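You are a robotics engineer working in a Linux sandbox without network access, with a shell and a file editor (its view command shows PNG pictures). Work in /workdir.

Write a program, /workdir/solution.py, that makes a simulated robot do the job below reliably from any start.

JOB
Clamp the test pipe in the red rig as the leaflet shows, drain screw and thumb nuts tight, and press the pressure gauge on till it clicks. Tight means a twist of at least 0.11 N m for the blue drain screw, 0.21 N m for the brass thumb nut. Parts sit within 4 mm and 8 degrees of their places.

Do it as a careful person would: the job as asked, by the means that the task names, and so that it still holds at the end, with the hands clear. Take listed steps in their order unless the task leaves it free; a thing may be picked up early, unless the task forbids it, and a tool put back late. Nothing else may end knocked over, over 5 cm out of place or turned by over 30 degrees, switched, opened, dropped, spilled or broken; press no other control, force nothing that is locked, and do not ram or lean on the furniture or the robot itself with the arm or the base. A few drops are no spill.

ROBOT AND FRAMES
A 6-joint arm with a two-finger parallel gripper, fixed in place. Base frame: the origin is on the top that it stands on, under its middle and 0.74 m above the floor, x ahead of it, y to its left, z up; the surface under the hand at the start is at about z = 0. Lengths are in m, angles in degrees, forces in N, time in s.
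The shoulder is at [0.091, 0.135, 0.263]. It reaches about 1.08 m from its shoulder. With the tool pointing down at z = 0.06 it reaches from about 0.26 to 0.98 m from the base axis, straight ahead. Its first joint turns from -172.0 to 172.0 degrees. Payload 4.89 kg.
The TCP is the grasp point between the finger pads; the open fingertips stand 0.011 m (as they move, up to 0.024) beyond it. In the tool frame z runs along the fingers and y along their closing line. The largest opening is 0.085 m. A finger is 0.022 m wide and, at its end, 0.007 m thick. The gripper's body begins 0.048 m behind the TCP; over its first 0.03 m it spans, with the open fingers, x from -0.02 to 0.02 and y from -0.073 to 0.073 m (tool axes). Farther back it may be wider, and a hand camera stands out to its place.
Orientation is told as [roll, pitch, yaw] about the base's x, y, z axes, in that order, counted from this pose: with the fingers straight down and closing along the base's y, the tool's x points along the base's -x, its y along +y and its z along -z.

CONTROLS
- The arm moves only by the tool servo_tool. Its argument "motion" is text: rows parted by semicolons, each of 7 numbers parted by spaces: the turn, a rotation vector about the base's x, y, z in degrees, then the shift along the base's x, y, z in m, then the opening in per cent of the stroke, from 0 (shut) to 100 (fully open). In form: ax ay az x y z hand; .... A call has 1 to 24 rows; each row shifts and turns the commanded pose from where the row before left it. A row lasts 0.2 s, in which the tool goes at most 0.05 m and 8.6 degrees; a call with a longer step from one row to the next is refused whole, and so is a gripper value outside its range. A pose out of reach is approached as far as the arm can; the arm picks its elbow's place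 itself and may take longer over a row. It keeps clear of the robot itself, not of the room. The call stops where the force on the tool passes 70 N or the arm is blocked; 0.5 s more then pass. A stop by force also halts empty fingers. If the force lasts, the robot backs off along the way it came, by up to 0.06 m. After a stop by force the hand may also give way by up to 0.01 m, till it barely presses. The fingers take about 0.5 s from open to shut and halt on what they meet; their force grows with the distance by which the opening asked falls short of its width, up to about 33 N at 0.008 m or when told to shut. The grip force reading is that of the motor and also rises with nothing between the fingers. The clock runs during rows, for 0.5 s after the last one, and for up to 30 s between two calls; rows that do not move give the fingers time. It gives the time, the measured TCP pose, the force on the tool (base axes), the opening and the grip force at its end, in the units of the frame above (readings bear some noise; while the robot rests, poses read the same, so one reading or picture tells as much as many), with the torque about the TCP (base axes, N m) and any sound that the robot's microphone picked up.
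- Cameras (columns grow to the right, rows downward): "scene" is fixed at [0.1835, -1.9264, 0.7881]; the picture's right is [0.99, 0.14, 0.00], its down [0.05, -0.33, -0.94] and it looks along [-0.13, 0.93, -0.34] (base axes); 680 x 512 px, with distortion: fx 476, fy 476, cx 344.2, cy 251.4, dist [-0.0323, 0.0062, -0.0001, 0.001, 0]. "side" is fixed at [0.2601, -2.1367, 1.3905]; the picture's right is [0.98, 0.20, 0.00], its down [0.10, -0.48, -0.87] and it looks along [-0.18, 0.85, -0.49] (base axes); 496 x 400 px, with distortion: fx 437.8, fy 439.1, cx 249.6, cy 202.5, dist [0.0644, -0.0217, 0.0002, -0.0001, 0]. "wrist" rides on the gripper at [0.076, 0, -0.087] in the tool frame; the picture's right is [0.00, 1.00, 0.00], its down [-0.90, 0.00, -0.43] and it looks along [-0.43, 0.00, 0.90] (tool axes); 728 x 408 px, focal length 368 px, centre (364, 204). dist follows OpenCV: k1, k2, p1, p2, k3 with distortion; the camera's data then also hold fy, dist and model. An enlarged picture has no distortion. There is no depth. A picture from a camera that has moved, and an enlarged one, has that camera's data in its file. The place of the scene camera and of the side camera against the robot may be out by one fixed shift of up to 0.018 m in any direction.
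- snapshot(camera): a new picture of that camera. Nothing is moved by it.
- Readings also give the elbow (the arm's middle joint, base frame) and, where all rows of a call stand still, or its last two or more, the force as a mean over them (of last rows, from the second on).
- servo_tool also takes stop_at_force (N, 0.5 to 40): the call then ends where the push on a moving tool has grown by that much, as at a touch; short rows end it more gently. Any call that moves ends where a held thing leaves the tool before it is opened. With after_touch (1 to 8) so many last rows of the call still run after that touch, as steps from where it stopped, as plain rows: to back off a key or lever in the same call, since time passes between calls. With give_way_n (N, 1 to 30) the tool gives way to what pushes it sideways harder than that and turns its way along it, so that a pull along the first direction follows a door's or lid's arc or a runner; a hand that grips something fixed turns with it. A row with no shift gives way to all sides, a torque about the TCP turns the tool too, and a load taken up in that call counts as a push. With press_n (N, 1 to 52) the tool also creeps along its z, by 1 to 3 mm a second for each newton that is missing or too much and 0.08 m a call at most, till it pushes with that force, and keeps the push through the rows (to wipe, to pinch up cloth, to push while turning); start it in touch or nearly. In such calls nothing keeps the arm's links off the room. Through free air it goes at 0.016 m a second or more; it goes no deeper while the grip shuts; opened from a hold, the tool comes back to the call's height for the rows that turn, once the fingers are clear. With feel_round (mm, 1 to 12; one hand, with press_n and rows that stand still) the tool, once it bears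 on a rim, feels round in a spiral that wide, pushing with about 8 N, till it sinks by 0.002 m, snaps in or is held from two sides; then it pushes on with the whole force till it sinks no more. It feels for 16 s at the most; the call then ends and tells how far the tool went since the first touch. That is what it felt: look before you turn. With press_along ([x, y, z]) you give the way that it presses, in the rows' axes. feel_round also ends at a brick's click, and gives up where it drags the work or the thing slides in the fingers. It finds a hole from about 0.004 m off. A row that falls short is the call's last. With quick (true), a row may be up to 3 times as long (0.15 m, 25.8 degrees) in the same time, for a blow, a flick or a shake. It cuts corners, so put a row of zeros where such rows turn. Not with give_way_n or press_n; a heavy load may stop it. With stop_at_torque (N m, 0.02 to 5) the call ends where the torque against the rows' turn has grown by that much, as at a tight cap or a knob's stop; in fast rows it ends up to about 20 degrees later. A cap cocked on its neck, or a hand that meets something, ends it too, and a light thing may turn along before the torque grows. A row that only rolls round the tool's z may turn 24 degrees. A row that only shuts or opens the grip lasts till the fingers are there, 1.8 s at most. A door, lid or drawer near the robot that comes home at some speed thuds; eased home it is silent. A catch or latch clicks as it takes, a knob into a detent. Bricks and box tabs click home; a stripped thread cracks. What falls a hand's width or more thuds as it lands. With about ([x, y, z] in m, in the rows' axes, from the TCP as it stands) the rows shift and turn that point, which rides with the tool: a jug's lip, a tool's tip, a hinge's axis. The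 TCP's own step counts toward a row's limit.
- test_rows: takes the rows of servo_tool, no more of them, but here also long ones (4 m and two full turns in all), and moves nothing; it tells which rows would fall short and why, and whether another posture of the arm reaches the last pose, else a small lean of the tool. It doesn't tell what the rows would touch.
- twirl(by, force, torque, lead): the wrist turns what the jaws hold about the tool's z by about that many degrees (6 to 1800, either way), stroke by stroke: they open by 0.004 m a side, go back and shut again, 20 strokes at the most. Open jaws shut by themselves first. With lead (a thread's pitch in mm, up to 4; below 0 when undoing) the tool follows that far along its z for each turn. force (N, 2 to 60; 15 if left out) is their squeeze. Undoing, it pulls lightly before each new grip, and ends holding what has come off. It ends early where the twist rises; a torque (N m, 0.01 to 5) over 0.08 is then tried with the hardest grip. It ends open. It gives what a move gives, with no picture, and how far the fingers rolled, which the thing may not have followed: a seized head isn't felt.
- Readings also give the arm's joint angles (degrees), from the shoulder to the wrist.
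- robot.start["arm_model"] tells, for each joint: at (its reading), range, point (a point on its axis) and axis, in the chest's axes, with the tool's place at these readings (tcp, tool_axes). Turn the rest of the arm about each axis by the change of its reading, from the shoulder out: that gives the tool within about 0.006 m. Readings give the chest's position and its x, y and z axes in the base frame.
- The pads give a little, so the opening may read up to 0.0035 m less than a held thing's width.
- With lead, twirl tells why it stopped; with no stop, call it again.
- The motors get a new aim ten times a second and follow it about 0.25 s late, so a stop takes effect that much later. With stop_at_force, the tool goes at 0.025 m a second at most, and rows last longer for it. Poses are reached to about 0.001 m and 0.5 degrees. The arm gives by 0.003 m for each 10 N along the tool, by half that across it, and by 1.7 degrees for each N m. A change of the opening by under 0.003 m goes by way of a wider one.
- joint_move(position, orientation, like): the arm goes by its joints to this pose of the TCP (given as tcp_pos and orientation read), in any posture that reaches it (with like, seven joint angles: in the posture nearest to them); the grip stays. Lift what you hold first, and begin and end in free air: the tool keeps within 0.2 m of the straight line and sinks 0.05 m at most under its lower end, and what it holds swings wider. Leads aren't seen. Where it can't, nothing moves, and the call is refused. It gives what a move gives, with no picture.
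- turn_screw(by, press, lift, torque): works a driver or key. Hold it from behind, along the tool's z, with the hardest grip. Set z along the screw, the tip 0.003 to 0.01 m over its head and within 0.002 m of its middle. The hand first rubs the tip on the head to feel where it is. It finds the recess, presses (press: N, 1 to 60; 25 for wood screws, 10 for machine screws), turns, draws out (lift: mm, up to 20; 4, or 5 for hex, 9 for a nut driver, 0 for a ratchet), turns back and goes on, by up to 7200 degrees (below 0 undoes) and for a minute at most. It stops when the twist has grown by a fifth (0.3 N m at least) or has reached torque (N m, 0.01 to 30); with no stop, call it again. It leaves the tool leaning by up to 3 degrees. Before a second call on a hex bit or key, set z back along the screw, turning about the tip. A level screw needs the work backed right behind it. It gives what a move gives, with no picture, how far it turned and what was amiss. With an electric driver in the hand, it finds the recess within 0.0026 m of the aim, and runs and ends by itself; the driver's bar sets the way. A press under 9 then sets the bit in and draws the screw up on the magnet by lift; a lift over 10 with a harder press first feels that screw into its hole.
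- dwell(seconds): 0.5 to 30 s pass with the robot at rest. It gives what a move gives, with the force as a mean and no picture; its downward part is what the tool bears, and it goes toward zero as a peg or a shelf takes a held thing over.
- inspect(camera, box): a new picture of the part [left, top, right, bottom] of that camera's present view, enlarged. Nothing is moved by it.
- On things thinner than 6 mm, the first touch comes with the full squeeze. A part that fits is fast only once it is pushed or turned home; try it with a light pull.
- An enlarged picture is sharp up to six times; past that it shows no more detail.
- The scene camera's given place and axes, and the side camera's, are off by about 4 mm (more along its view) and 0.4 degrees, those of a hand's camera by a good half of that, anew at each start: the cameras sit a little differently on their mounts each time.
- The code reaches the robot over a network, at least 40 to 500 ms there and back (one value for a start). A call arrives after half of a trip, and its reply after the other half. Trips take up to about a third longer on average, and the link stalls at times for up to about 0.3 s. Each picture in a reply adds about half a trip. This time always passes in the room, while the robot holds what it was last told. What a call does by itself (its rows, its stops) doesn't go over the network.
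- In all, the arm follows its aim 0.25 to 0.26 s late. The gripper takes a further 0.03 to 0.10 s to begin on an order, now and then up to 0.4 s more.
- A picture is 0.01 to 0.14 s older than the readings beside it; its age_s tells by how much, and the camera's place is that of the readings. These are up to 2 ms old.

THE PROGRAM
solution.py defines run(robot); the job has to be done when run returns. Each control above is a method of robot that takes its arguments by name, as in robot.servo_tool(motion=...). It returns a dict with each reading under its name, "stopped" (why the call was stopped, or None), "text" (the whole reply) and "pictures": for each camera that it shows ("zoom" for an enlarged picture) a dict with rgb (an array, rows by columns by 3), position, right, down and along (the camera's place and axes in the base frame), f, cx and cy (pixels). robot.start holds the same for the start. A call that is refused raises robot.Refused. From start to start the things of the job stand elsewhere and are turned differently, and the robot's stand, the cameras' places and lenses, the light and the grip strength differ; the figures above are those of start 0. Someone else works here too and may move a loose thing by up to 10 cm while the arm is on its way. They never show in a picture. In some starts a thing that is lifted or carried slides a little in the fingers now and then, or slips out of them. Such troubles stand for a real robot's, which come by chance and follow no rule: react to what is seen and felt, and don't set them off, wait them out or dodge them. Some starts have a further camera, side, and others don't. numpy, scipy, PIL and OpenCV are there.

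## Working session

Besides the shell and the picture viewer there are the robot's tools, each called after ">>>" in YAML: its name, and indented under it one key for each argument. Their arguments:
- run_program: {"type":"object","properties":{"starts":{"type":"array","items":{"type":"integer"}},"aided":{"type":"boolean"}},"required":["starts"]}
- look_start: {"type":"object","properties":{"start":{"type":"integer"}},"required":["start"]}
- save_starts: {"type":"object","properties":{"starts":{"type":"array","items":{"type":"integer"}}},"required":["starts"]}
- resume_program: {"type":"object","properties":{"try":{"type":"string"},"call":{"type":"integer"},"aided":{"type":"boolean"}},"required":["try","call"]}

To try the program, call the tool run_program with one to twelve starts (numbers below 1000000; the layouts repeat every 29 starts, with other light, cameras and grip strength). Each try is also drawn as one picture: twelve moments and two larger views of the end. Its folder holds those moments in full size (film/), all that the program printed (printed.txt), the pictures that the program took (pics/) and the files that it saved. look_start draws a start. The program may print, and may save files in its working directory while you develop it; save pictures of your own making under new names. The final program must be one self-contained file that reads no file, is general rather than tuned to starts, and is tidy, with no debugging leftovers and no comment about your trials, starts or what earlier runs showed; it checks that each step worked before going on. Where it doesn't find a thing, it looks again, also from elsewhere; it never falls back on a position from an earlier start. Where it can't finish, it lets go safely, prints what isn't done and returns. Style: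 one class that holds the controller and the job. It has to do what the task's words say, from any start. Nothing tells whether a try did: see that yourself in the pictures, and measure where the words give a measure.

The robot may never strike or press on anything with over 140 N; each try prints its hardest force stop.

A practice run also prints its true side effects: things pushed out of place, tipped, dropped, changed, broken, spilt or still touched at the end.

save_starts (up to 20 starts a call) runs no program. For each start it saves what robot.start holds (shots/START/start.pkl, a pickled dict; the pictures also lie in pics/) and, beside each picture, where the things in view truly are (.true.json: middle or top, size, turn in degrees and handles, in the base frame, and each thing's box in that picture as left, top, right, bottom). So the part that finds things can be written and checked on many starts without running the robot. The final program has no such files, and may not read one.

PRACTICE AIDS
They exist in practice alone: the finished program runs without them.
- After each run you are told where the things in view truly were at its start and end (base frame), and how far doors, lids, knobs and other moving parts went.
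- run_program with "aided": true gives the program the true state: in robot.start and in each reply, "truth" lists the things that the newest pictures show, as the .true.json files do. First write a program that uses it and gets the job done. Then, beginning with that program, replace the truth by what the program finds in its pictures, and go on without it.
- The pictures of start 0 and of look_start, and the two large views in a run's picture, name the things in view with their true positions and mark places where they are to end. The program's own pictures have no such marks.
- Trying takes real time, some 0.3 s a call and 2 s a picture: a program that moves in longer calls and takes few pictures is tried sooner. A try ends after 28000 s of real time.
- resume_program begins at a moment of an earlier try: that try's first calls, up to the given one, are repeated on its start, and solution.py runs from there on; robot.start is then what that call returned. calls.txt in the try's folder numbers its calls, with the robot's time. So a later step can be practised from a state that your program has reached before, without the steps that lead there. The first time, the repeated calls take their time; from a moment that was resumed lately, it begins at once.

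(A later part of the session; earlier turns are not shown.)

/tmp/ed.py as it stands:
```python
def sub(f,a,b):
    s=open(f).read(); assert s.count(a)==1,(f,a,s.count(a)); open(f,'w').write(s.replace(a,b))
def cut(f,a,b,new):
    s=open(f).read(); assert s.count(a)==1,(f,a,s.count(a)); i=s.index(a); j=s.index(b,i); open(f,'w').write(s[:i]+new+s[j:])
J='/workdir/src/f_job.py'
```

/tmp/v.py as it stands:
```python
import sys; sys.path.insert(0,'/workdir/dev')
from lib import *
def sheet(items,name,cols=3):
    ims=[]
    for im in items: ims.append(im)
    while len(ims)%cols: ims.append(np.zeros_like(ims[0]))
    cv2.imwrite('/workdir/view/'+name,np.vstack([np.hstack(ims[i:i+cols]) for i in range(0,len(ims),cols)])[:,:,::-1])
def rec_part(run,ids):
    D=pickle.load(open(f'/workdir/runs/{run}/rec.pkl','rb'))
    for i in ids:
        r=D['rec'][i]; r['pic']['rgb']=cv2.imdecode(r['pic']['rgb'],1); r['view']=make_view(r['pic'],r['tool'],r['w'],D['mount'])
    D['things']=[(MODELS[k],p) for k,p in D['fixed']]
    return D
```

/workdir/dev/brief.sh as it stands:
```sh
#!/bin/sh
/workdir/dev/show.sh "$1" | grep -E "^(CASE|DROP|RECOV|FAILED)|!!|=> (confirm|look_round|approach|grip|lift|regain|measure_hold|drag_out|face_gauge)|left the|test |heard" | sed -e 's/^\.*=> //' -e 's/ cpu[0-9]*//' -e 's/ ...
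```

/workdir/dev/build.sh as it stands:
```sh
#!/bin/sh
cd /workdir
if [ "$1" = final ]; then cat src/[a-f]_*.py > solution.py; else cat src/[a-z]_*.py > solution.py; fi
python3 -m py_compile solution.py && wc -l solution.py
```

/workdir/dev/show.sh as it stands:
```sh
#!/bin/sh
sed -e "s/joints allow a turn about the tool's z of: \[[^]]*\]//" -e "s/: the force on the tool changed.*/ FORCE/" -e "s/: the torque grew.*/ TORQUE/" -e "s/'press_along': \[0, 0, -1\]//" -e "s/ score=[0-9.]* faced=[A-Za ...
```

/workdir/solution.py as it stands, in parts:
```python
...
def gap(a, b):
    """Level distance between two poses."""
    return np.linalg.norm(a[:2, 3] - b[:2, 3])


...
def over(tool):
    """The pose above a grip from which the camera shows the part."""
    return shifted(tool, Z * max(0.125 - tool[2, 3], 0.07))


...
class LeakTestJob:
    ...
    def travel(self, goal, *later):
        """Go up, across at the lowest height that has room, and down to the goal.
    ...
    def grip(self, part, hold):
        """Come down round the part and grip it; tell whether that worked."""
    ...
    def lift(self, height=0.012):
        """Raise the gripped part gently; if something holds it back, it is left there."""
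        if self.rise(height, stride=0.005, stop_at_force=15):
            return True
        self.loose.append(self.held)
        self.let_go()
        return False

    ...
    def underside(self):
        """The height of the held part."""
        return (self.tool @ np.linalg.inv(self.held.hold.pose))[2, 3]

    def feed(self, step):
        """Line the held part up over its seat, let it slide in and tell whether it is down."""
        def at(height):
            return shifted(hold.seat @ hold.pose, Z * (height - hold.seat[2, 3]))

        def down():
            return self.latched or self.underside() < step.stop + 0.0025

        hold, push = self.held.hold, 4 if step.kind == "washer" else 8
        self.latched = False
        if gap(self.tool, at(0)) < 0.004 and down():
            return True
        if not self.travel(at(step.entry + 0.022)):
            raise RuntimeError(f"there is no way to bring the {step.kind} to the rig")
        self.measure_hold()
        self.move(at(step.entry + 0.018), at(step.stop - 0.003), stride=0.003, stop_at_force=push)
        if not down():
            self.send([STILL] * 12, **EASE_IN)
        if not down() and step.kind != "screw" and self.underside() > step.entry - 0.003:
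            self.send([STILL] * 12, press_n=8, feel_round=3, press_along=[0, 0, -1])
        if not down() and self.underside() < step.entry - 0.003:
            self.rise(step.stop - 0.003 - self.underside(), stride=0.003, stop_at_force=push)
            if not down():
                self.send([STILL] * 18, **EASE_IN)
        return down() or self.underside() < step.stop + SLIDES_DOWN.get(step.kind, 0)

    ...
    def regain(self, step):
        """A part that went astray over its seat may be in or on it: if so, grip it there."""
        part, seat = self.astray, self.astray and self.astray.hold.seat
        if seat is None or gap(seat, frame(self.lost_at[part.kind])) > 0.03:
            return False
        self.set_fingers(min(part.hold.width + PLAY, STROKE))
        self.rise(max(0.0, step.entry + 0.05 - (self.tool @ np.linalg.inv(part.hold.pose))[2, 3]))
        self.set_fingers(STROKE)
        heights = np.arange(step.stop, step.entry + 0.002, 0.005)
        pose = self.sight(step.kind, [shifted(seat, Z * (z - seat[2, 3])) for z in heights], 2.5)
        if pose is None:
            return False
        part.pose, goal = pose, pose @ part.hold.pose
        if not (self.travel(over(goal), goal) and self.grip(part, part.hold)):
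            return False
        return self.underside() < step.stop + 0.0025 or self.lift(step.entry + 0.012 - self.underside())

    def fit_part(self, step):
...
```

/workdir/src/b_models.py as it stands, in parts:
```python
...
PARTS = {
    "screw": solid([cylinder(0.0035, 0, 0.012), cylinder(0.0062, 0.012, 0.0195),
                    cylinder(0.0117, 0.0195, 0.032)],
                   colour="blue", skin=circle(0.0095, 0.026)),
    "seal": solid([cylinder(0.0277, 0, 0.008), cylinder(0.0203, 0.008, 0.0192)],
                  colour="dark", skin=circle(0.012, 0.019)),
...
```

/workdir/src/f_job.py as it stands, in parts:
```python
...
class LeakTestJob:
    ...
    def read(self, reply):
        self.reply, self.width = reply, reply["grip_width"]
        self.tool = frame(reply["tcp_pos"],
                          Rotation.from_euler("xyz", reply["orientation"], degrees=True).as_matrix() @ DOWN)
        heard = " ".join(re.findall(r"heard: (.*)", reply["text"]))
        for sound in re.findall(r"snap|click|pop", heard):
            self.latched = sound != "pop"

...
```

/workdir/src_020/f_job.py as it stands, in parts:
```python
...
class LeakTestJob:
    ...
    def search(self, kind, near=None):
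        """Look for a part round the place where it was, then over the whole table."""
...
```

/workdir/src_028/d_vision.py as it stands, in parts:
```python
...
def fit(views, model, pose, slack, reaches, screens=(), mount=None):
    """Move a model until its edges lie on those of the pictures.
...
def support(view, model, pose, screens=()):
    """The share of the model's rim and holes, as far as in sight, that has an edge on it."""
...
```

>>> run_program:
  starts: [27,20,3,11,14,6]
  aided: true

```text
start 27: the program ran to its end; ended at 1300 s after 698 calls; force stops 0; side effects: none; picture: runs/029_start27/film.png
truly, at the start (base frame, m): black seal middle [0.535, -0.136, 0.01], turned -133.0 degrees; test pipe middle [0.421, -0.25, 0.04], turned 135.0 degrees; orange plug middle [0.412, -0.397, 0.026], turned 91.0 degrees; clamp bar middle [0.471, -0.605, 0.006], turned 13.0 degrees; black washer middle [0.813, -0.472, 0.004], turned 144.0 degrees; blue drain screw middle [0.552, -0.259, 0.017], turned -9.0 degrees; brass thumb nut middle [0.821, -0.722, 0.008], turned -98.0 degrees; brass thumb nut middle [0.735, -0.401, 0.008], turned -129.0 degrees; pressure gauge middle [0.708, -0.494, 0.039], turned -136.0 degrees
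truly, at the end (base frame, m): black seal middle [0.573, -0.375, 0.026], turned 17.0 degrees; test pipe middle [0.573, -0.375, 0.064], turned 177.0 degrees; orange plug middle [0.573, -0.375, 0.118], turned 103.0 degrees; clamp bar middle [0.572, -0.374, 0.118], turned -45.0 degrees; black washer middle [0.531, -0.334, 0.128], turned 130.0 degrees; black washer middle [0.541, -0.413, 0.02], turned -42.0 degrees; blue drain screw middle [0.523, -0.424, 0.036], turned -108.0 degrees; brass thumb nut middle [0.821, -0.722, 0.008], turned -98.0 degrees; brass thumb nut middle [0.735, -0.401, 0.008], turned -129.0 degrees; pressure gauge middle [0.708, -0.494, 0.039], turned -136.0 degrees; leaflet middle [0.859, -0.226, 0.133], turned -41.0 degrees
Trying again, as the screw has left the fingers.
screw: tight at 0.20 N m
Trying again, as the pipe has left the fingers.
Trying again, as the plug has left the fingers.
Trying again, as the washer has left the fingers.
Trying again, as the washer has left the fingers.
Trying again, as no washer is to be found within reach.
Trying again, as no washer is to be found within reach.
Trying again, as no washer is to be found within reach.
Stopped, as no washer is to be found within reach. Not done: washer, nut, gauge.
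calls 698 pictures 177 t 1300.2 cpu 285 MB 390

start 20: the program ran to its end; ended at 981 s after 558 calls; force stops 0; side effects: none; picture: runs/029_start20/film.png
truly, at the start (base frame, m): black seal middle [0.353, 0.013, 0.01], turned 163.0 degrees; test pipe middle [0.262, 0.085, 0.04], turned 171.0 degrees; orange plug middle [0.217, 0.257, 0.026], turned 28.0 degrees; clamp bar middle [0.507, 0.497, 0.006], turned 137.0 degrees; black washer middle [0.308, 0.307, 0.004], turned -106.0 degrees; black washer middle [0.523, 0.148, 0.004], turned -39.0 degrees; blue drain screw middle [0.601, 0.139, 0.017], turned 150.0 degrees; brass thumb nut middle [0.577, 0.503, 0.008], turned -132.0 degrees; brass thumb nut middle [0.619, 0.308, 0.008], turned 130.0 degrees; pressure gauge middle [0.473, 0.423, 0.039], turned -2.0 degrees; leaflet middle [0.22, 0.515, 0.133], turned 45.0 degrees
truly, at the end (base frame, m): black seal middle [0.446, 0.29, 0.026], turned 33.0 degrees; test pipe middle [0.446, 0.29, 0.064], turned 88.0 degrees; orange plug middle [0.445, 0.29, 0.118], turned 155.0 degrees; clamp bar middle [0.445, 0.289, 0.117], turned -135.0 degrees; blue drain screw middle [0.495, 0.24, 0.036], turned -13.0 degrees; brass thumb nut middle [0.486, 0.331, 0.139], turned 49.0 degrees; brass thumb nut middle [0.404, 0.249, 0.139], turned 2.0 degrees; pressure gauge middle [0.445, 0.29, 0.168], turned 45.0 degrees; leaflet middle [0.22, 0.515, 0.133], turned 45.0 degrees
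Trying again, as the screw has left the fingers.
screw: tight at 0.27 N m
Trying again, as the seal has left the fingers.
Trying again, as the pipe has left the fingers.
Trying again, as the plug has left the fingers.
Trying again, as the bar has left the fingers.
Trying again, as the washer has left the fingers.
Trying again, as the washer has left the fingers.
Trying again, as the nut has left the fingers.
Trying again, as the nut has left the fingers.
nut: tight at 0.27 and 0.41 N m
Trying again, as the gauge has left the fingers.
The pipe is clamped and the gauge is on.
calls 558 pictures 56 t 980.8 cpu 64 MB 341

start 3: the program ran to its end; ended at 1173 s after 589 calls; force stops 0; side effects: none; picture: runs/029_start3/film.png
truly, at the start (base frame, m): black seal middle [0.432, -0.194, 0.01], turned -109.0 degrees; test pipe middle [0.337, -0.229, 0.04], turned -156.0 degrees; orange plug middle [0.297, -0.398, 0.026], turned -106.0 degrees; clamp bar middle [0.431, -0.451, 0.006], turned 174.0 degrees; black washer middle [0.741, -0.209, 0.004], turned -132.0 degrees; black washer middle [0.799, -0.33, 0.004], turned -102.0 degrees; blue drain screw middle [0.215, -0.269, 0.017], turned 125.0 degrees; brass thumb nut middle [0.629, -0.232, 0.008], turned -2.0 degrees; brass thumb nut middle [0.855, -0.214, 0.008], turned 29.0 degrees; pressure gauge middle [0.728, -0.367, 0.039], turned -171.0 degrees; leaflet middle [0.501, -0.014, 0.133], turned 3.0 degrees
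truly, at the end (base frame, m): black seal middle [0.52, -0.31, 0.026], turned -171.0 degrees; test pipe middle [0.52, -0.31, 0.064], turned -116.0 degrees; orange plug middle [0.52, -0.311, 0.118], turned -94.0 degrees; clamp bar middle [0.52, -0.311, 0.118], turned -180.0 degrees; black washer middle [0.462, -0.31, 0.128], turned -154.0 degrees; black washer middle [0.577, -0.311, 0.128], turned -152.0 degrees; blue drain screw middle [0.52, -0.38, 0.036], turned 70.0 degrees; brass thumb nut middle [0.578, -0.31, 0.14], turned 119.0 degrees; brass thumb nut middle [0.462, -0.31, 0.14], turned -28.0 degrees; pressure gauge middle [0.52, -0.311, 0.169], turned 0.0 degrees; leaflet middle [0.501, -0.014, 0.133], turned 3.0 degrees
Trying again, as the screw has left the fingers.
screw: tight at 0.20 N m
Trying again, as the pipe has left the fingers.
Trying again, as the plug has left the fingers.
Trying again, as the bar has left the fingers.
Trying again, as the washer has left the fingers.
Trying again, as the washer has left the fingers.
Trying again, as the nut has left the fingers.
Trying again, as the nut has left the fingers.
nut: tight at 0.28 and 0.34 N m
Trying again, as the gauge has left the fingers.
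The pipe is clamped and the gauge is on.
calls 589 pictures 73 t 1172.9 cpu 86 MB 356

start 11: the program ran to its end; ended at 1407 s after 718 calls; force stops 0; side effects: none; picture: runs/029_start11/film.png
truly, at the start (base frame, m): black seal middle [0.245, -0.279, 0.01], turned -17.0 degrees; test pipe middle [0.062, -0.309, 0.04], turned 37.0 degrees; orange plug middle [0.39, -0.255, 0.026], turned 156.0 degrees; clamp bar middle [0.562, -0.383, 0.013], turned -30.0 degrees; black washer middle [0.408, -0.578, 0.004], turned 43.0 degrees; black washer middle [0.58, -0.573, 0.004], turned -137.0 degrees; blue drain screw middle [0.312, -0.219, 0.017], turned 95.0 degrees; brass thumb nut middle [0.27, -0.48, 0.008], turned 44.0 degrees; brass thumb nut middle [0.314, -0.655, 0.008], turned -35.0 degrees; pressure gauge middle [0.496, -0.61, 0.039], turned -30.0 degrees; leaflet middle [0.677, -0.233, 0.133], turned -46.0 degrees
truly, at the end (base frame, m): black seal middle [0.397, -0.41, 0.026], turned 175.0 degrees; test pipe middle [0.397, -0.41, 0.064], turned 140.0 degrees; orange plug middle [0.397, -0.41, 0.118], turned 147.0 degrees; clamp bar middle [0.397, -0.41, 0.118], turned -45.0 degrees; black washer middle [0.438, -0.394, 0.027], turned 29.0 degrees; black washer middle [0.355, -0.369, 0.128], turned 164.0 degrees; blue drain screw middle [0.347, -0.46, 0.036], turned -71.0 degrees; brass thumb nut middle [0.27, -0.48, 0.008], turned 44.0 degrees; brass thumb nut middle [0.314, -0.655, 0.008], turned -35.0 degrees; pressure gauge middle [0.496, -0.61, 0.039], turned -30.0 degrees; leaflet middle [0.677, -0.233, 0.133], turned -46.0 degrees
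screw: tight at 0.35 N m
Trying again, as the seal has left the fingers.
Trying again, as the pipe has left the fingers.
Trying again, as the pipe has left the fingers.
Trying again, as the plug has left the fingers.
Trying again, as the washer has left the fingers.
Trying again, as the washer has left the fingers.
Trying again, as the arm was stopped on its way.
Trying again, as no washer is to be found within reach.
Trying again, as no washer is to be found within reach.
Stopped, as no washer is to be found within reach. Not done: washer, nut, gauge.
calls 718 pictures 179 t 1406.3 cpu 231 MB 385

start 14: the program ran to its end; ended at 726 s after 423 calls; force stops 0; side effects: none; picture: runs/029_start14/film.png
truly, at the start (base frame, m): black seal middle [0.349, -0.596, 0.01], turned -65.0 degrees; test pipe middle [0.309, -0.236, 0.04], turned 4.0 degrees; orange plug middle [0.198, -0.279, 0.026], turned 104.0 degrees; clamp bar middle [0.487, -0.372, 0.016], turned -61.0 degrees; black washer middle [0.49, -0.438, 0.004], turned -141.0 degrees; black washer middle [0.556, -0.53, 0.004], turned 135.0 degrees; blue drain screw middle [0.329, -0.091, 0.017], turned -52.0 degrees; brass thumb nut middle [0.637, -0.485, 0.008], turned 163.0 degrees; brass thumb nut middle [0.589, -0.346, 0.008], turned 180.0 degrees; pressure gauge middle [0.499, -0.257, 0.039], turned -63.0 degrees
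truly, at the end (base frame, m): black seal middle [0.362, -0.378, 0.029], turned -88.0 degrees; test pipe middle [0.361, -0.374, 0.067], turned -6.0 degrees; orange plug middle [0.358, -0.368, 0.12], turned 129.0 degrees; clamp bar middle [0.26, -0.551, 0.006], turned -170.0 degrees; black washer middle [0.49, -0.438, 0.004], turned -141.0 degrees; black washer middle [0.556, -0.53, 0.004], turned 135.0 degrees; blue drain screw middle [0.311, -0.424, 0.036], turned -33.0 degrees; brass thumb nut middle [0.637, -0.485, 0.008], turned 163.0 degrees; brass thumb nut middle [0.589, -0.346, 0.008], turned 180.0 degrees; pressure gauge middle [0.499, -0.257, 0.039], turned -63.0 degrees
screw: tight at 0.39 N m
Trying again, as the seal has left the fingers.
Trying again, as the pipe has left the fingers.
Trying again, as the plug has left the fingers.
Trying again, as the bar has left the fingers.
Trying again, as no bar is to be found within reach.
Trying again, as the bar doesn't slide in.
Trying again, as the bar doesn't slide in.
Stopped, as the bar doesn't slide in. Not done: bar, washer, nut, gauge.
calls 423 pictures 73 t 726.1 cpu 79 MB 429

start 6: the program ran to its end; ended at 1615 s after 946 calls; force stops 0; side effects: none; picture: runs/029_start6/film.png
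truly, at the start (base frame, m): black seal middle [0.471, -0.647, 0.01], turned 4.0 degrees; test pipe middle [0.407, -0.282, 0.04], turned -106.0 degrees; orange plug middle [0.21, -0.4, 0.026], turned 125.0 degrees; clamp bar middle [0.526, -0.431, 0.014], turned 33.0 degrees; black washer middle [0.581, -0.497, 0.004], turned -92.0 degrees; black washer middle [0.286, -0.648, 0.004], turned 128.0 degrees; blue drain screw middle [0.315, -0.165, 0.017], turned 154.0 degrees; brass thumb nut middle [0.543, -0.553, 0.008], turned 109.0 degrees; brass thumb nut middle [0.623, -0.539, 0.008], turned 90.0 degrees; pressure gauge middle [0.596, -0.835, 0.039], turned -45.0 degrees; leaflet middle [0.633, -0.258, 0.133], turned -46.0 degrees
truly, at the end (base frame, m): black seal middle [0.396, -0.482, 0.026], turned -180.0 degrees; test pipe middle [0.395, -0.481, 0.064], turned -109.0 degrees; orange plug middle [0.396, -0.481, 0.118], turned 139.0 degrees; clamp bar middle [0.396, -0.481, 0.117], turned -46.0 degrees; black washer middle [0.437, -0.522, 0.127], turned -1.0 degrees; black washer middle [0.355, -0.44, 0.127], turned 115.0 degrees; blue drain screw middle [0.347, -0.53, 0.036], turned 1.0 degrees; brass thumb nut middle [0.437, -0.522, 0.139], turned 147.0 degrees; brass thumb nut middle [0.355, -0.44, 0.139], turned -111.0 degrees; pressure gauge middle [0.396, -0.481, 0.168], turned -45.0 degrees; leaflet middle [0.633, -0.258, 0.133], turned -46.0 degrees
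screw: tight at 0.19 N m
Trying again, as the seal has left the fingers.
Trying again, as the pipe has left the fingers.
Trying again, as the pipe has left the fingers.
Trying again, as the pipe has left the fingers.
Trying again, as the plug has left the fingers.
Trying again, as the washer has left the fingers.
Trying again, as the nut has left the fingers.
Trying again, as the nut has left the fingers.
Trying again, as the nut has left the fingers.
Trying again, as the nut has left the fingers.
nut: tight at 0.27 and 0.26 N m
Trying again, as the gauge has left the fingers.
The pipe is clamped and the gauge is on.
calls 946 pictures 119 t 1615.0 cpu 170 MB 374
```

```bash
cd /workdir && dev/brief.sh runs/029_start14/log.txt 200 | head -60
```

```text
regain False
hold width=0.025 cost=1.671} direct
confirm True {screw (329 -90 0)y-1 t0.0} TRUE [((329 -91 0) -52 0)]
hold width=0.025 cost=1.669} direct
grip True
lift True
measure_hold None in tool (-7 0 46) tilt 8 was (-5 0 42) base (313 -422 46)y175 t1 TRUE [((313 -424 50) 124 1)]
regain False
hold width=0.041 cost=0.011} direct
confirm True {seal (349 -595 -0)y-0 t0.0} TRUE [((349 -596 0) -65 0)]
hold width=0.041 cost=0.002} direct
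grip False
hold width=0.041 cost=0.075} direct
look_round None {seal (445 -618 0)y0 t0.0}[0] TRUE [((446 -619 0) -70 0)]
confirm False {seal (349 -595 -0)y-0 t0.0} TRUE [((446 -619 0) -70 0)]
hold width=0.041 cost=0.005} direct
confirm True {seal (445 -618 -0)y-2 t0.0} TRUE [((446 -619 0) -70 0)]
hold width=0.041 cost=0.004} direct
grip True
lift True
measure_hold None in tool (-0 0 34) tilt -0 was (-0 0 32) base (360 -373 41)y-15 t0 TRUE [((360 -373 43) -83 0)]
DROP seal
..!! feed RuntimeError(the seal has left the fingers)
.!! fit_part RuntimeError(the seal has left the fingers)
grip True
regain True
regain False
hold width=0.049 cost=0.010} direct
confirm True {pipe (309 -235 -0)y4 t0.0} TRUE [((309 -236 0) 4 0)]
hold width=0.049 cost=0.012} direct
grip True
lift True
measure_hold None in tool (1 0 69) tilt 0 was (1 -0 69) base (360 -374 57)y-5 t0 TRUE [((361 -375 59) -5 0)]
DROP pipe
..!! feed RuntimeError(the pipe has left the fingers)
.!! fit_part RuntimeError(the pipe has left the fingers)
grip True
regain True
regain False
hold width=0.018 cost=0.006} direct
confirm True {plug (198 -278 0)y1 t0.0} TRUE [((198 -279 0) 104 0)]
hold width=0.018 cost=0.002} direct
grip True
lift True
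measure_hold None in tool (0 0 47) tilt 0 was (0 0 46) base (362 -373 127)y25 t0 TRUE [((362 -374 128) 128 0)]
DROP plug
..!! feed RuntimeError(the plug has left the fingers)
.!! fit_part RuntimeError(the plug has left the fingers)
grip True
lift True
regain True
measure_hold None in tool (-0 0 50) tilt 0 was (0 0 46) base (361 -373 122)y25 t0 TRUE [((361 -372 125) 128 5)]
regain False
hold width=0.040 cost=0.822} direct
confirm True {bar (487 -370 9)y119 t2.6} TRUE [((487 -372 10) -61 2)]
hold width=0.040 cost=0.801} direct
grip True
lift True
measure_hold None in tool (-13 0 25) tilt -0 was (-13 0 25) base (358 -373 173)y135 t0 TRUE [((358 -374 174) -45 2)]
DROP bar
```

```bash
cd /workdir && dev/brief.sh runs/029_start27/log.txt 200 | tail -n +30 | head -50; echo ======; dev/brief.sh runs/029_start11/log.txt 200 | grep -n -A30 "DROP washer" | tail -42
```

```text
grip True
regain True
regain False
hold width=0.018 cost=0.004} direct
confirm True {plug (412 -398 -0)y4 t0.0} TRUE [((412 -397 0) 91 0)]
hold width=0.018 cost=0.003} direct
grip True
lift True
measure_hold None in tool (-0 -0 46) tilt 0 was (0 -0 46) base (573 -375 125)y15 t0 TRUE [((573 -375 125) 102 0)]
DROP plug
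..!! feed RuntimeError(the plug has left the fingers)
.!! fit_part RuntimeError(the plug has left the fingers)
grip True
regain True
regain False
hold width=0.040 cost=0.189} direct
confirm True {bar (471 -605 0)y13 t0.8} TRUE [((471 -605 0) 13 0)]
hold width=0.040 cost=0.000} direct
grip True
lift True
measure_hold None in tool (-0 -0 25) tilt -0 was (-0 0 24) base (572 -376 170)y-45 t0 TRUE [((572 -375 171) -45 1)]
regain False
hold width=0.021 cost=0.007} direct
confirm True {washer (813 -473 0)y1 t0.0} TRUE [((813 -472 0) 144 0)]
hold width=0.021 cost=0.000} direct
grip True
lift True
measure_hold None in tool (-0 0 25) tilt -0 was (0 0 25) base (531 -335 169)y-5 t0 TRUE [((531 -334 170) 139 0) ((457 -346 0) 146 0)]
DROP washer
..!! feed RuntimeError(the washer has left the fingers)
.!! fit_part RuntimeError(the washer has left the fingers)
grip True
regain True
regain False
hold width=0.021 cost=2.229} direct
confirm True {washer (457 -346 -0)y-1 t0.0} TRUE [((531 -334 124) 130 0) ((457 -346 0) 146 0)]
hold width=0.021 cost=2.201} direct
grip True
lift True
measure_hold None in tool (-7 -0 27) tilt -0 was (-6 0 24) base (614 -416 169)y-5 t0 TRUE [((531 -334 124) 130 0) ((613 -415 172) 142 0)]
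DROP washer
 #239 t433 heard: thud
..!! feed RuntimeError(the washer has left the fingers)
.!! fit_part RuntimeError(the washer has left the fingers)
regain False
look_round None {washer (541 -413 15)y0 t0.0}[0] TRUE [((531 -334 124) 130 0) ((541 -413 20) -42 180)]
approach None NONE
drag_out False
look_round None TRUE [((531 -334 124) 130 0) ((541 -413 20) -42 180)]
look_round None TRUE [((531 -334 124) 130 0) ((541 -413 20) -42 180)]
======
78-..!! feed RuntimeError(the washer has left the fingers)
79-.!! fit_part RuntimeError(the washer has left the fingers)
80-grip True
81-regain True
82-regain False
83-hold width=0.021 cost=0.043} direct
84-confirm True {washer (407 -577 0)y0 t0.0} TRUE [((408 -578 0) 43 0) ((355 -369 124) 164 0)]
85-hold width=0.021 cost=0.001} direct
86-grip True
87-lift True
88-measure_hold None in tool (0 0 25) tilt -0 was (0 -0 25) base (438 -452 172)y-5 t0 TRUE [((438 -452 173) 38 0) ((355 -369 124) 164 0)]
89:DROP washer
90- #287 t574 heard: thud
91-..!! feed RuntimeError(the washer has left the fingers)
92-.!! fit_part RuntimeError(the washer has left the fingers)
93-regain False
94-look_round None TRUE [((438 -394 27) 29 90) ((355 -369 124) 164 0)]
95-look_round None TRUE [((438 -394 27) 29 90) ((355 -369 124) 164 0)]
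96-look_round None TRUE [((438 -394 27) 29 90) ((355 -369 124) 164 0)]
97-look_round None TRUE [((438 -394 27) 29 90) ((355 -369 124) 164 0)]
98-look_round None TRUE [((438 -394 27) 29 90) ((355 -369 124) 164 0)]
99-look_round None TRUE [((438 -394 27) 29 90) ((355 -369 124) 164 0)]
100-look_round None TRUE [((438 -394 27) 29 90) ((355 -369 124) 164 0)]
101-...!! look_round RuntimeError(the arm was stopped on its way)
102-..!! fetch RuntimeError(the arm was stopped on its way)
103-.!! fit_part RuntimeError(the arm was stopped on its way)
104-regain False
105-look_round None TRUE [((438 -394 27) 29 90) ((355 -369 124) 164 0)]
106-look_round None TRUE [((438 -394 27) 29 90) ((355 -369 124) 164 0)]
107-look_round None TRUE [((438 -394 27) 29 90) ((355 -369 124) 164 0)]
108-look_round None TRUE [((438 -394 27) 29 90) ((355 -369 124) 164 0)]
109-look_round None TRUE [((438 -394 27) 29 90) ((355 -369 124) 164 0)]
110-look_round None TRUE [((438 -394 27) 29 90) ((355 -369 124) 164 0)]
111-look_round None TRUE [((438 -394 27) 29 90) ((355 -369 124) 164 0)]
112-look_round None TRUE [((438 -394 27) 29 90) ((355 -369 124) 164 0)]
113-look_round None TRUE [((438 -394 27) 29 90) ((355 -369 124) 164 0)]
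114-look_round None {washer (264 -190 11)y135 t83.3}[83] TRUE [((438 -394 27) 29 90) ((355 -369 124) 164 0)]
115-hold width=0.021 cost=48.398} aside
116-look_round None TRUE [((438 -394 27) 29 90) ((355 -369 124) 164 0)]
117-confirm False {washer (264 -190 11)y135 t83.3} TRUE [((438 -394 27) 29 90) ((355 -369 124) 164 0)]
118-look_round None TRUE [((438 -394 27) 29 90) ((355 -369 124) 164 0)]
119-look_round None TRUE [((438 -394 27) 29 90) ((355 -369 124) 164 0)]
```

```bash
cd /workdir && grep -B3 "look_round RuntimeError('the arm was stopped" runs/029_start11/log.txt | cut -c1-420; echo; for f in runs/02[0-8]_start*/log.txt; do python3 - "$f" <<'E'
import sys,re
t=open(sys.argv[1]).read()
m=re.search(r" rig \(([-\d.]+) ([-\d.]+)",t)
if not m or "DROP" in t: sys.exit()
rx,ry=map(float,m.groups())
L=t.split("\n")
for i,l in enumerate(L):
    if "has left the fingers" in l and "!!" in l and "!!" not in L[i-1]:
        k=[x for x in L[i-4:i] if "servo" in x][-1]
        p=re.search(r"\(([-\d.]+) ([-\d.]+) ([-\d.]+)\)",k); x,y,z=map(float,p.groups())
        print(sys.argv[1].split('/')[1], re.search(r"the (\w+) has",l).group(1), l.split()[1], "d=%.0f z=%.0f"%(((x-rx)**2+(y-ry)**2)**.5,z))
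E
done
```

```text
    #345 t683 servo11  (360.7 -198.2 207.6)  o [-6.2, 36.3, -58.6] j 4.4 F [0.8, 0.1, -0.7] T [-0.02, -0.01, 0.01] w85.0 g0
    #346 look 59 look_at
    #348 t688 servo13  (243.1 -140.3 211.0)  o [16.5, 13.3, -79.8] j -12.8 F [-0.2, -0.2, -0.6] T [0.04, 0.03, -0.01] w85.0 g0 out of reach, approached as far as the arm can: row 11 (row 11: the arm would meet the robot's body; short by 0.003 m and 1.0 degrees)
...!! look_round RuntimeError('the arm was stopped on its way')

020_start17 nut feed d=143 z=199
020_start5 screw feed d=73 z=90
020_start6 seal feed d=183 z=194
020_start6 nut feed d=185 z=195
022_start17 screw feed d=72 z=109
022_start17 pipe feed d=230 z=230
022_start17 nut feed d=276 z=175
022_start18 screw feed d=71 z=134
022_start4 pipe feed d=226 z=223
022_start4 pipe feed d=1 z=245
022_start4 bar feed d=213 z=44
022_start5 gauge pick_up d=397 z=73
022_start6 pipe feed d=157 z=248
024_start25 washer feed d=151 z=181
026_start0 pipe feed d=27 z=247
026_start10 washer feed d=391 z=205
026_start10 nut feed d=211 z=202
026_start18 washer feed d=104 z=198
026_start25 nut feed d=181 z=199
026_start3 pipe feed d=149 z=246
026_start3 washer feed d=127 z=196
026_start3 nut feed d=236 z=199
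026_start3 nut feed d=308 z=199
028_start27 screw feed d=70 z=95
028_start27 screw feed d=72 z=155
028_start34 nut feed d=216 z=200
028_start34 nut pick_up d=190 z=43
```

```bash
cd /workdir && dev/brief.sh runs/029_start6/log.txt 170 | grep -A34 "DROP nut" | tail -48; grep -A3 "=> sight" runs/029_start14/log.txt | grep "=> sight" | cut -c1-200
```

```text
grip True
lift True
 #468 t830 heard: thud stopped in row 11: the held thing left the tool; the commanded pose is now the measured one
..!! feed RuntimeError(the nut has left the fingers)
.!! fit_part RuntimeError(the nut has left the fingers)
regain False
look_round None {nut (211 -507 0)y-1 t0.0}[0 180] TRUE [((210 -507 0) 169 0) ((355 -440 135) -132 0)]
hold width=0.030 cost=0.004} direct
confirm True {nut (210 -507 -0)y-2 t0.0} TRUE [((210 -507 0) 169 0) ((355 -440 135) -132 0)]
hold width=0.030 cost=0.001} direct
grip True
lift True
measure_hold None in tool (-2 -0 28) tilt -0 was (-2 0 28) base (437 -523 172)y115 t0 TRUE [((437 -523 173) -75 1) ((355 -440 135) -132 0)]
DROP nut
..!! feed RuntimeError(the nut has left the fingers)
.!! fit_part RuntimeError(the nut has left the fingers)
regain False
look_round None {nut (370 -564 10)y-0 t1.3}[1 89] TRUE [((369 -564 24) -70 180) ((355 -440 135) -132 0)]
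approach None NONE
look_round None TRUE [((355 -578 16) -55 119) ((355 -440 135) -132 0)]
drag_out True
look_round None TRUE [((355 -578 16) -55 119) ((355 -440 135) -132 0)]
look_round None {nut (467 -383 14)y132 t90.0}[90 90] TRUE [((355 -578 16) -55 119) ((355 -440 135) -132 0)]
hold width=0.030 cost=46.927} aside
look_round None TRUE [((355 -578 16) -55 119) ((355 -440 135) -132 0)]
confirm False {nut (467 -383 14)y132 t90.0} TRUE [((355 -578 16) -55 119) ((355 -440 135) -132 0)]
look_round None TRUE [((355 -578 16) -55 119) ((355 -440 135) -132 0)]
look_round None TRUE [((355 -578 16) -55 119) ((355 -440 135) -132 0)]
look_round None TRUE [((355 -578 16) -55 119) ((355 -440 135) -132 0)]
look_round None TRUE [((355 -578 16) -55 119) ((355 -440 135) -132 0)]
look_round None TRUE [((355 -578 16) -55 119) ((355 -440 135) -132 0)]
look_round None TRUE [((355 -578 16) -55 119) ((355 -440 135) -132 0)]
look_round None {nut (255 -241 0)y-1 t3.6}[4 90 177 90] TRUE [((355 -578 16) -55 119) ((355 -440 135) -132 0)]
hold width=0.030 cost=20.902} direct
look_round None TRUE [((355 -578 16) -55 119) ((355 -440 135) -132 0)]
confirm False {nut (255 -241 0)y-1 t3.6} TRUE [((355 -578 16) -55 119) ((355 -440 135) -132 0)]
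look_round None TRUE [((355 -578 16) -55 119) ((355 -440 135) -132 0)]
look_round None {nut (359 -576 15)y180 t180.0}[180 178 0 90] TRUE [((355 -578 16) -55 119) ((355 -440 135) -132 0)]
approach None NONE
look_round None {nut (336 -599 0)y0 t0.0}[0 180 1 178] TRUE [((336 -599 0) -31 0) ((355 -440 135) -132 0)]
drag_out True
hold width=0.030 cost=0.322} direct
confirm True {nut (336 -599 -0)y0 t0.0} TRUE [((336 -599 0) -31 0) ((355 -440 135) -132 0)]
hold width=0.030 cost=0.001} direct
grip True
lift True
measure_hold None in tool (-0 -0 29) tilt -0 was (0 -0 29) base (440 -522 173)y-25 t0 TRUE [((440 -523 174) -56 2) ((355 -440 135) -132 0)]
regain False
.=> sight (311.4 -423.7 19.1)y0 t0.1  TRUE [('(311.0 -424.0 19.5)', -33.0, 0)] cpu25
..=> sight (360.0 -371.5 17.4)y-15 t1.9  TRUE [('(363.0 -380.0 20.0)', -87.0, 8)] cpu36
.=> sight (361.3 -374.2 16.1)y-15 t0.1  TRUE [('(360.0 -380.0 19.0)', -87.0, 7)] cpu36
..=> sight (359.5 -375.3 24.6)y-4 t3.3  TRUE [('(361.0 -376.0 27.0)', -5.0, 8)] cpu39
.=> sight (361.9 -373.0 23.6)y-5 t0.8  TRUE [('(361.0 -374.0 27.0)', -6.0, 7)] cpu39
..=> sight (360.7 -369.0 94.6)y26 t2.6  TRUE [('(360.0 -368.0 94.0)', 129.0, 7)] cpu43
.=> sight (360.4 -370.8 90.9)y25 t0.6  TRUE [('(358.0 -368.0 94.0)', 129.0, 7)] cpu43
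..=> sight (358.4 -375.7 142.2)y138 t13.2  TRUE [('(358.0 -379.0 143.0)', -41.0, 15)] cpu46
..=> sight (358.5 -376.2 142.3)y138 t13.0  TRUE [('(358.0 -379.0 143.0)', -41.0, 15)] cpu74
```

```bash
cd /workdir && export OMP_NUM_THREADS=1 OPENBLAS_NUM_THREADS=1 && cat > /tmp/b.py <<'E'
exec(open('/tmp/v.py').read())
import collections
S=collections.defaultdict(list)
for run in [r.split('/')[-1] for r in sorted(glob.glob('/workdir/runs/028_start*')+glob.glob('/workdir/runs/029_start*'))]:
    txt=open(f'/workdir/runs/{run}/log.txt').read().split('\n')
    items=[]
    for i,l in enumerate(txt):
        m=re.match(r'(\.*)(sits|sight) (\w+)(.*)',l)
        if m and '2.500' not in l:
            k=next((re.search(r'look (\d+)',x) for x in txt[i+1:i+3] if re.search(r'look (\d+)',x)),None)
            if k: items.append((m.group(3),int(k.group(1))))
    D=rec_part(run,[k for _,k in items])
    for kind,k in items:
        r=D['rec'][k]; v=r['view']; fixed=D['things'][:r['nfixed']]
        cands=[p for n,p in D['fixed'][r['nfixed']:] if n==kind]
        if not cands: continue
        sc=[]
        for p in cands[:1]:
            f=fit([v],PARTS[kind],p,np.array([0.001,0.001,0.001,1,1,3]),(0.003,0.002,0.001),fixed); sc.append(support(v,PARTS[kind],f,fixed))
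        S[kind].append((round(max(sc),2),run[2:]))
for k,v in S.items(): print(k,sorted(v)[:5],np.median([a for a,_ in v]))
E
timeout 550 python3 /tmp/b.py
```

```text
screw [(np.float64(0.91), '9_start20'), (np.float64(0.91), '9_start3'), (np.float64(0.94), '9_start14'), (np.float64(0.97), '9_start11'), (np.float64(0.97), '9_start27')] 0.955
seal [(np.float64(0.26), '9_start14'), (np.float64(0.58), '9_start3'), (np.float64(0.67), '9_start20'), (np.float64(0.76), '9_start27'), (np.float64(0.78), '9_start11')] 0.7150000000000001
pipe [(np.float64(0.76), '9_start14'), (np.float64(0.9), '9_start20'), (np.float64(0.95), '9_start3'), (np.float64(0.96), '9_start27'), (np.float64(0.97), '9_start11')] 0.955
plug [(np.float64(0.71), '9_start14'), (np.float64(0.95), '9_start20'), (np.float64(0.95), '9_start3'), (np.float64(0.96), '9_start11'), (np.float64(0.96), '9_start27')] 0.955
bar [(np.float64(0.98), '9_start20'), (np.float64(0.98), '9_start27'), (np.float64(1.0), '9_start11'), (np.float64(1.0), '9_start3'), (np.float64(1.0), '9_start6')] 1.0
washer [(np.float64(0.88), '9_start11'), (np.float64(0.88), '9_start3'), (np.float64(0.91), '9_start20'), (np.float64(0.92), '9_start3'), (np.float64(0.95), '9_start27')] 0.935
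nut [(np.float64(0.96), '9_start20'), (np.float64(0.96), '9_start20'), (np.float64(0.96), '9_start3'), (np.float64(0.96), '9_start3'), (np.float64(0.96), '9_start6')] 0.96
gauge [(np.float64(0.7), '9_start20'), (np.float64(0.7), '9_start6'), (np.float64(0.76), '9_start3')] 0.7
```

```bash
cd /workdir && python3 - <<'E'
exec(open('/tmp/ed.py').read())
sub(J,'''        if gap(self.tool, at(0)) < 0.004 and down():
            return True
''','')
sub(J,'''        """A part that went astray over its seat may be in or on it: if so, grip it there."""''','''        """A part that went astray over its seat may be in or on it: if so, take it up from there."""''')
sub(J,'''        if not (self.travel(over(goal), goal) and self.grip(part, part.hold)):
            return False
        return self.underside() < step.stop + 0.0025 or self.lift(step.entry + 0.012 - self.underside())
''','''        return (self.travel(over(goal), goal) and self.grip(part, part.hold)
                and self.lift(step.entry + 0.012 - self.underside()))
''')
E
dev/build.sh; tail -1 solution.py
```

```text
1692 solution.py
MODE = "seat"
```

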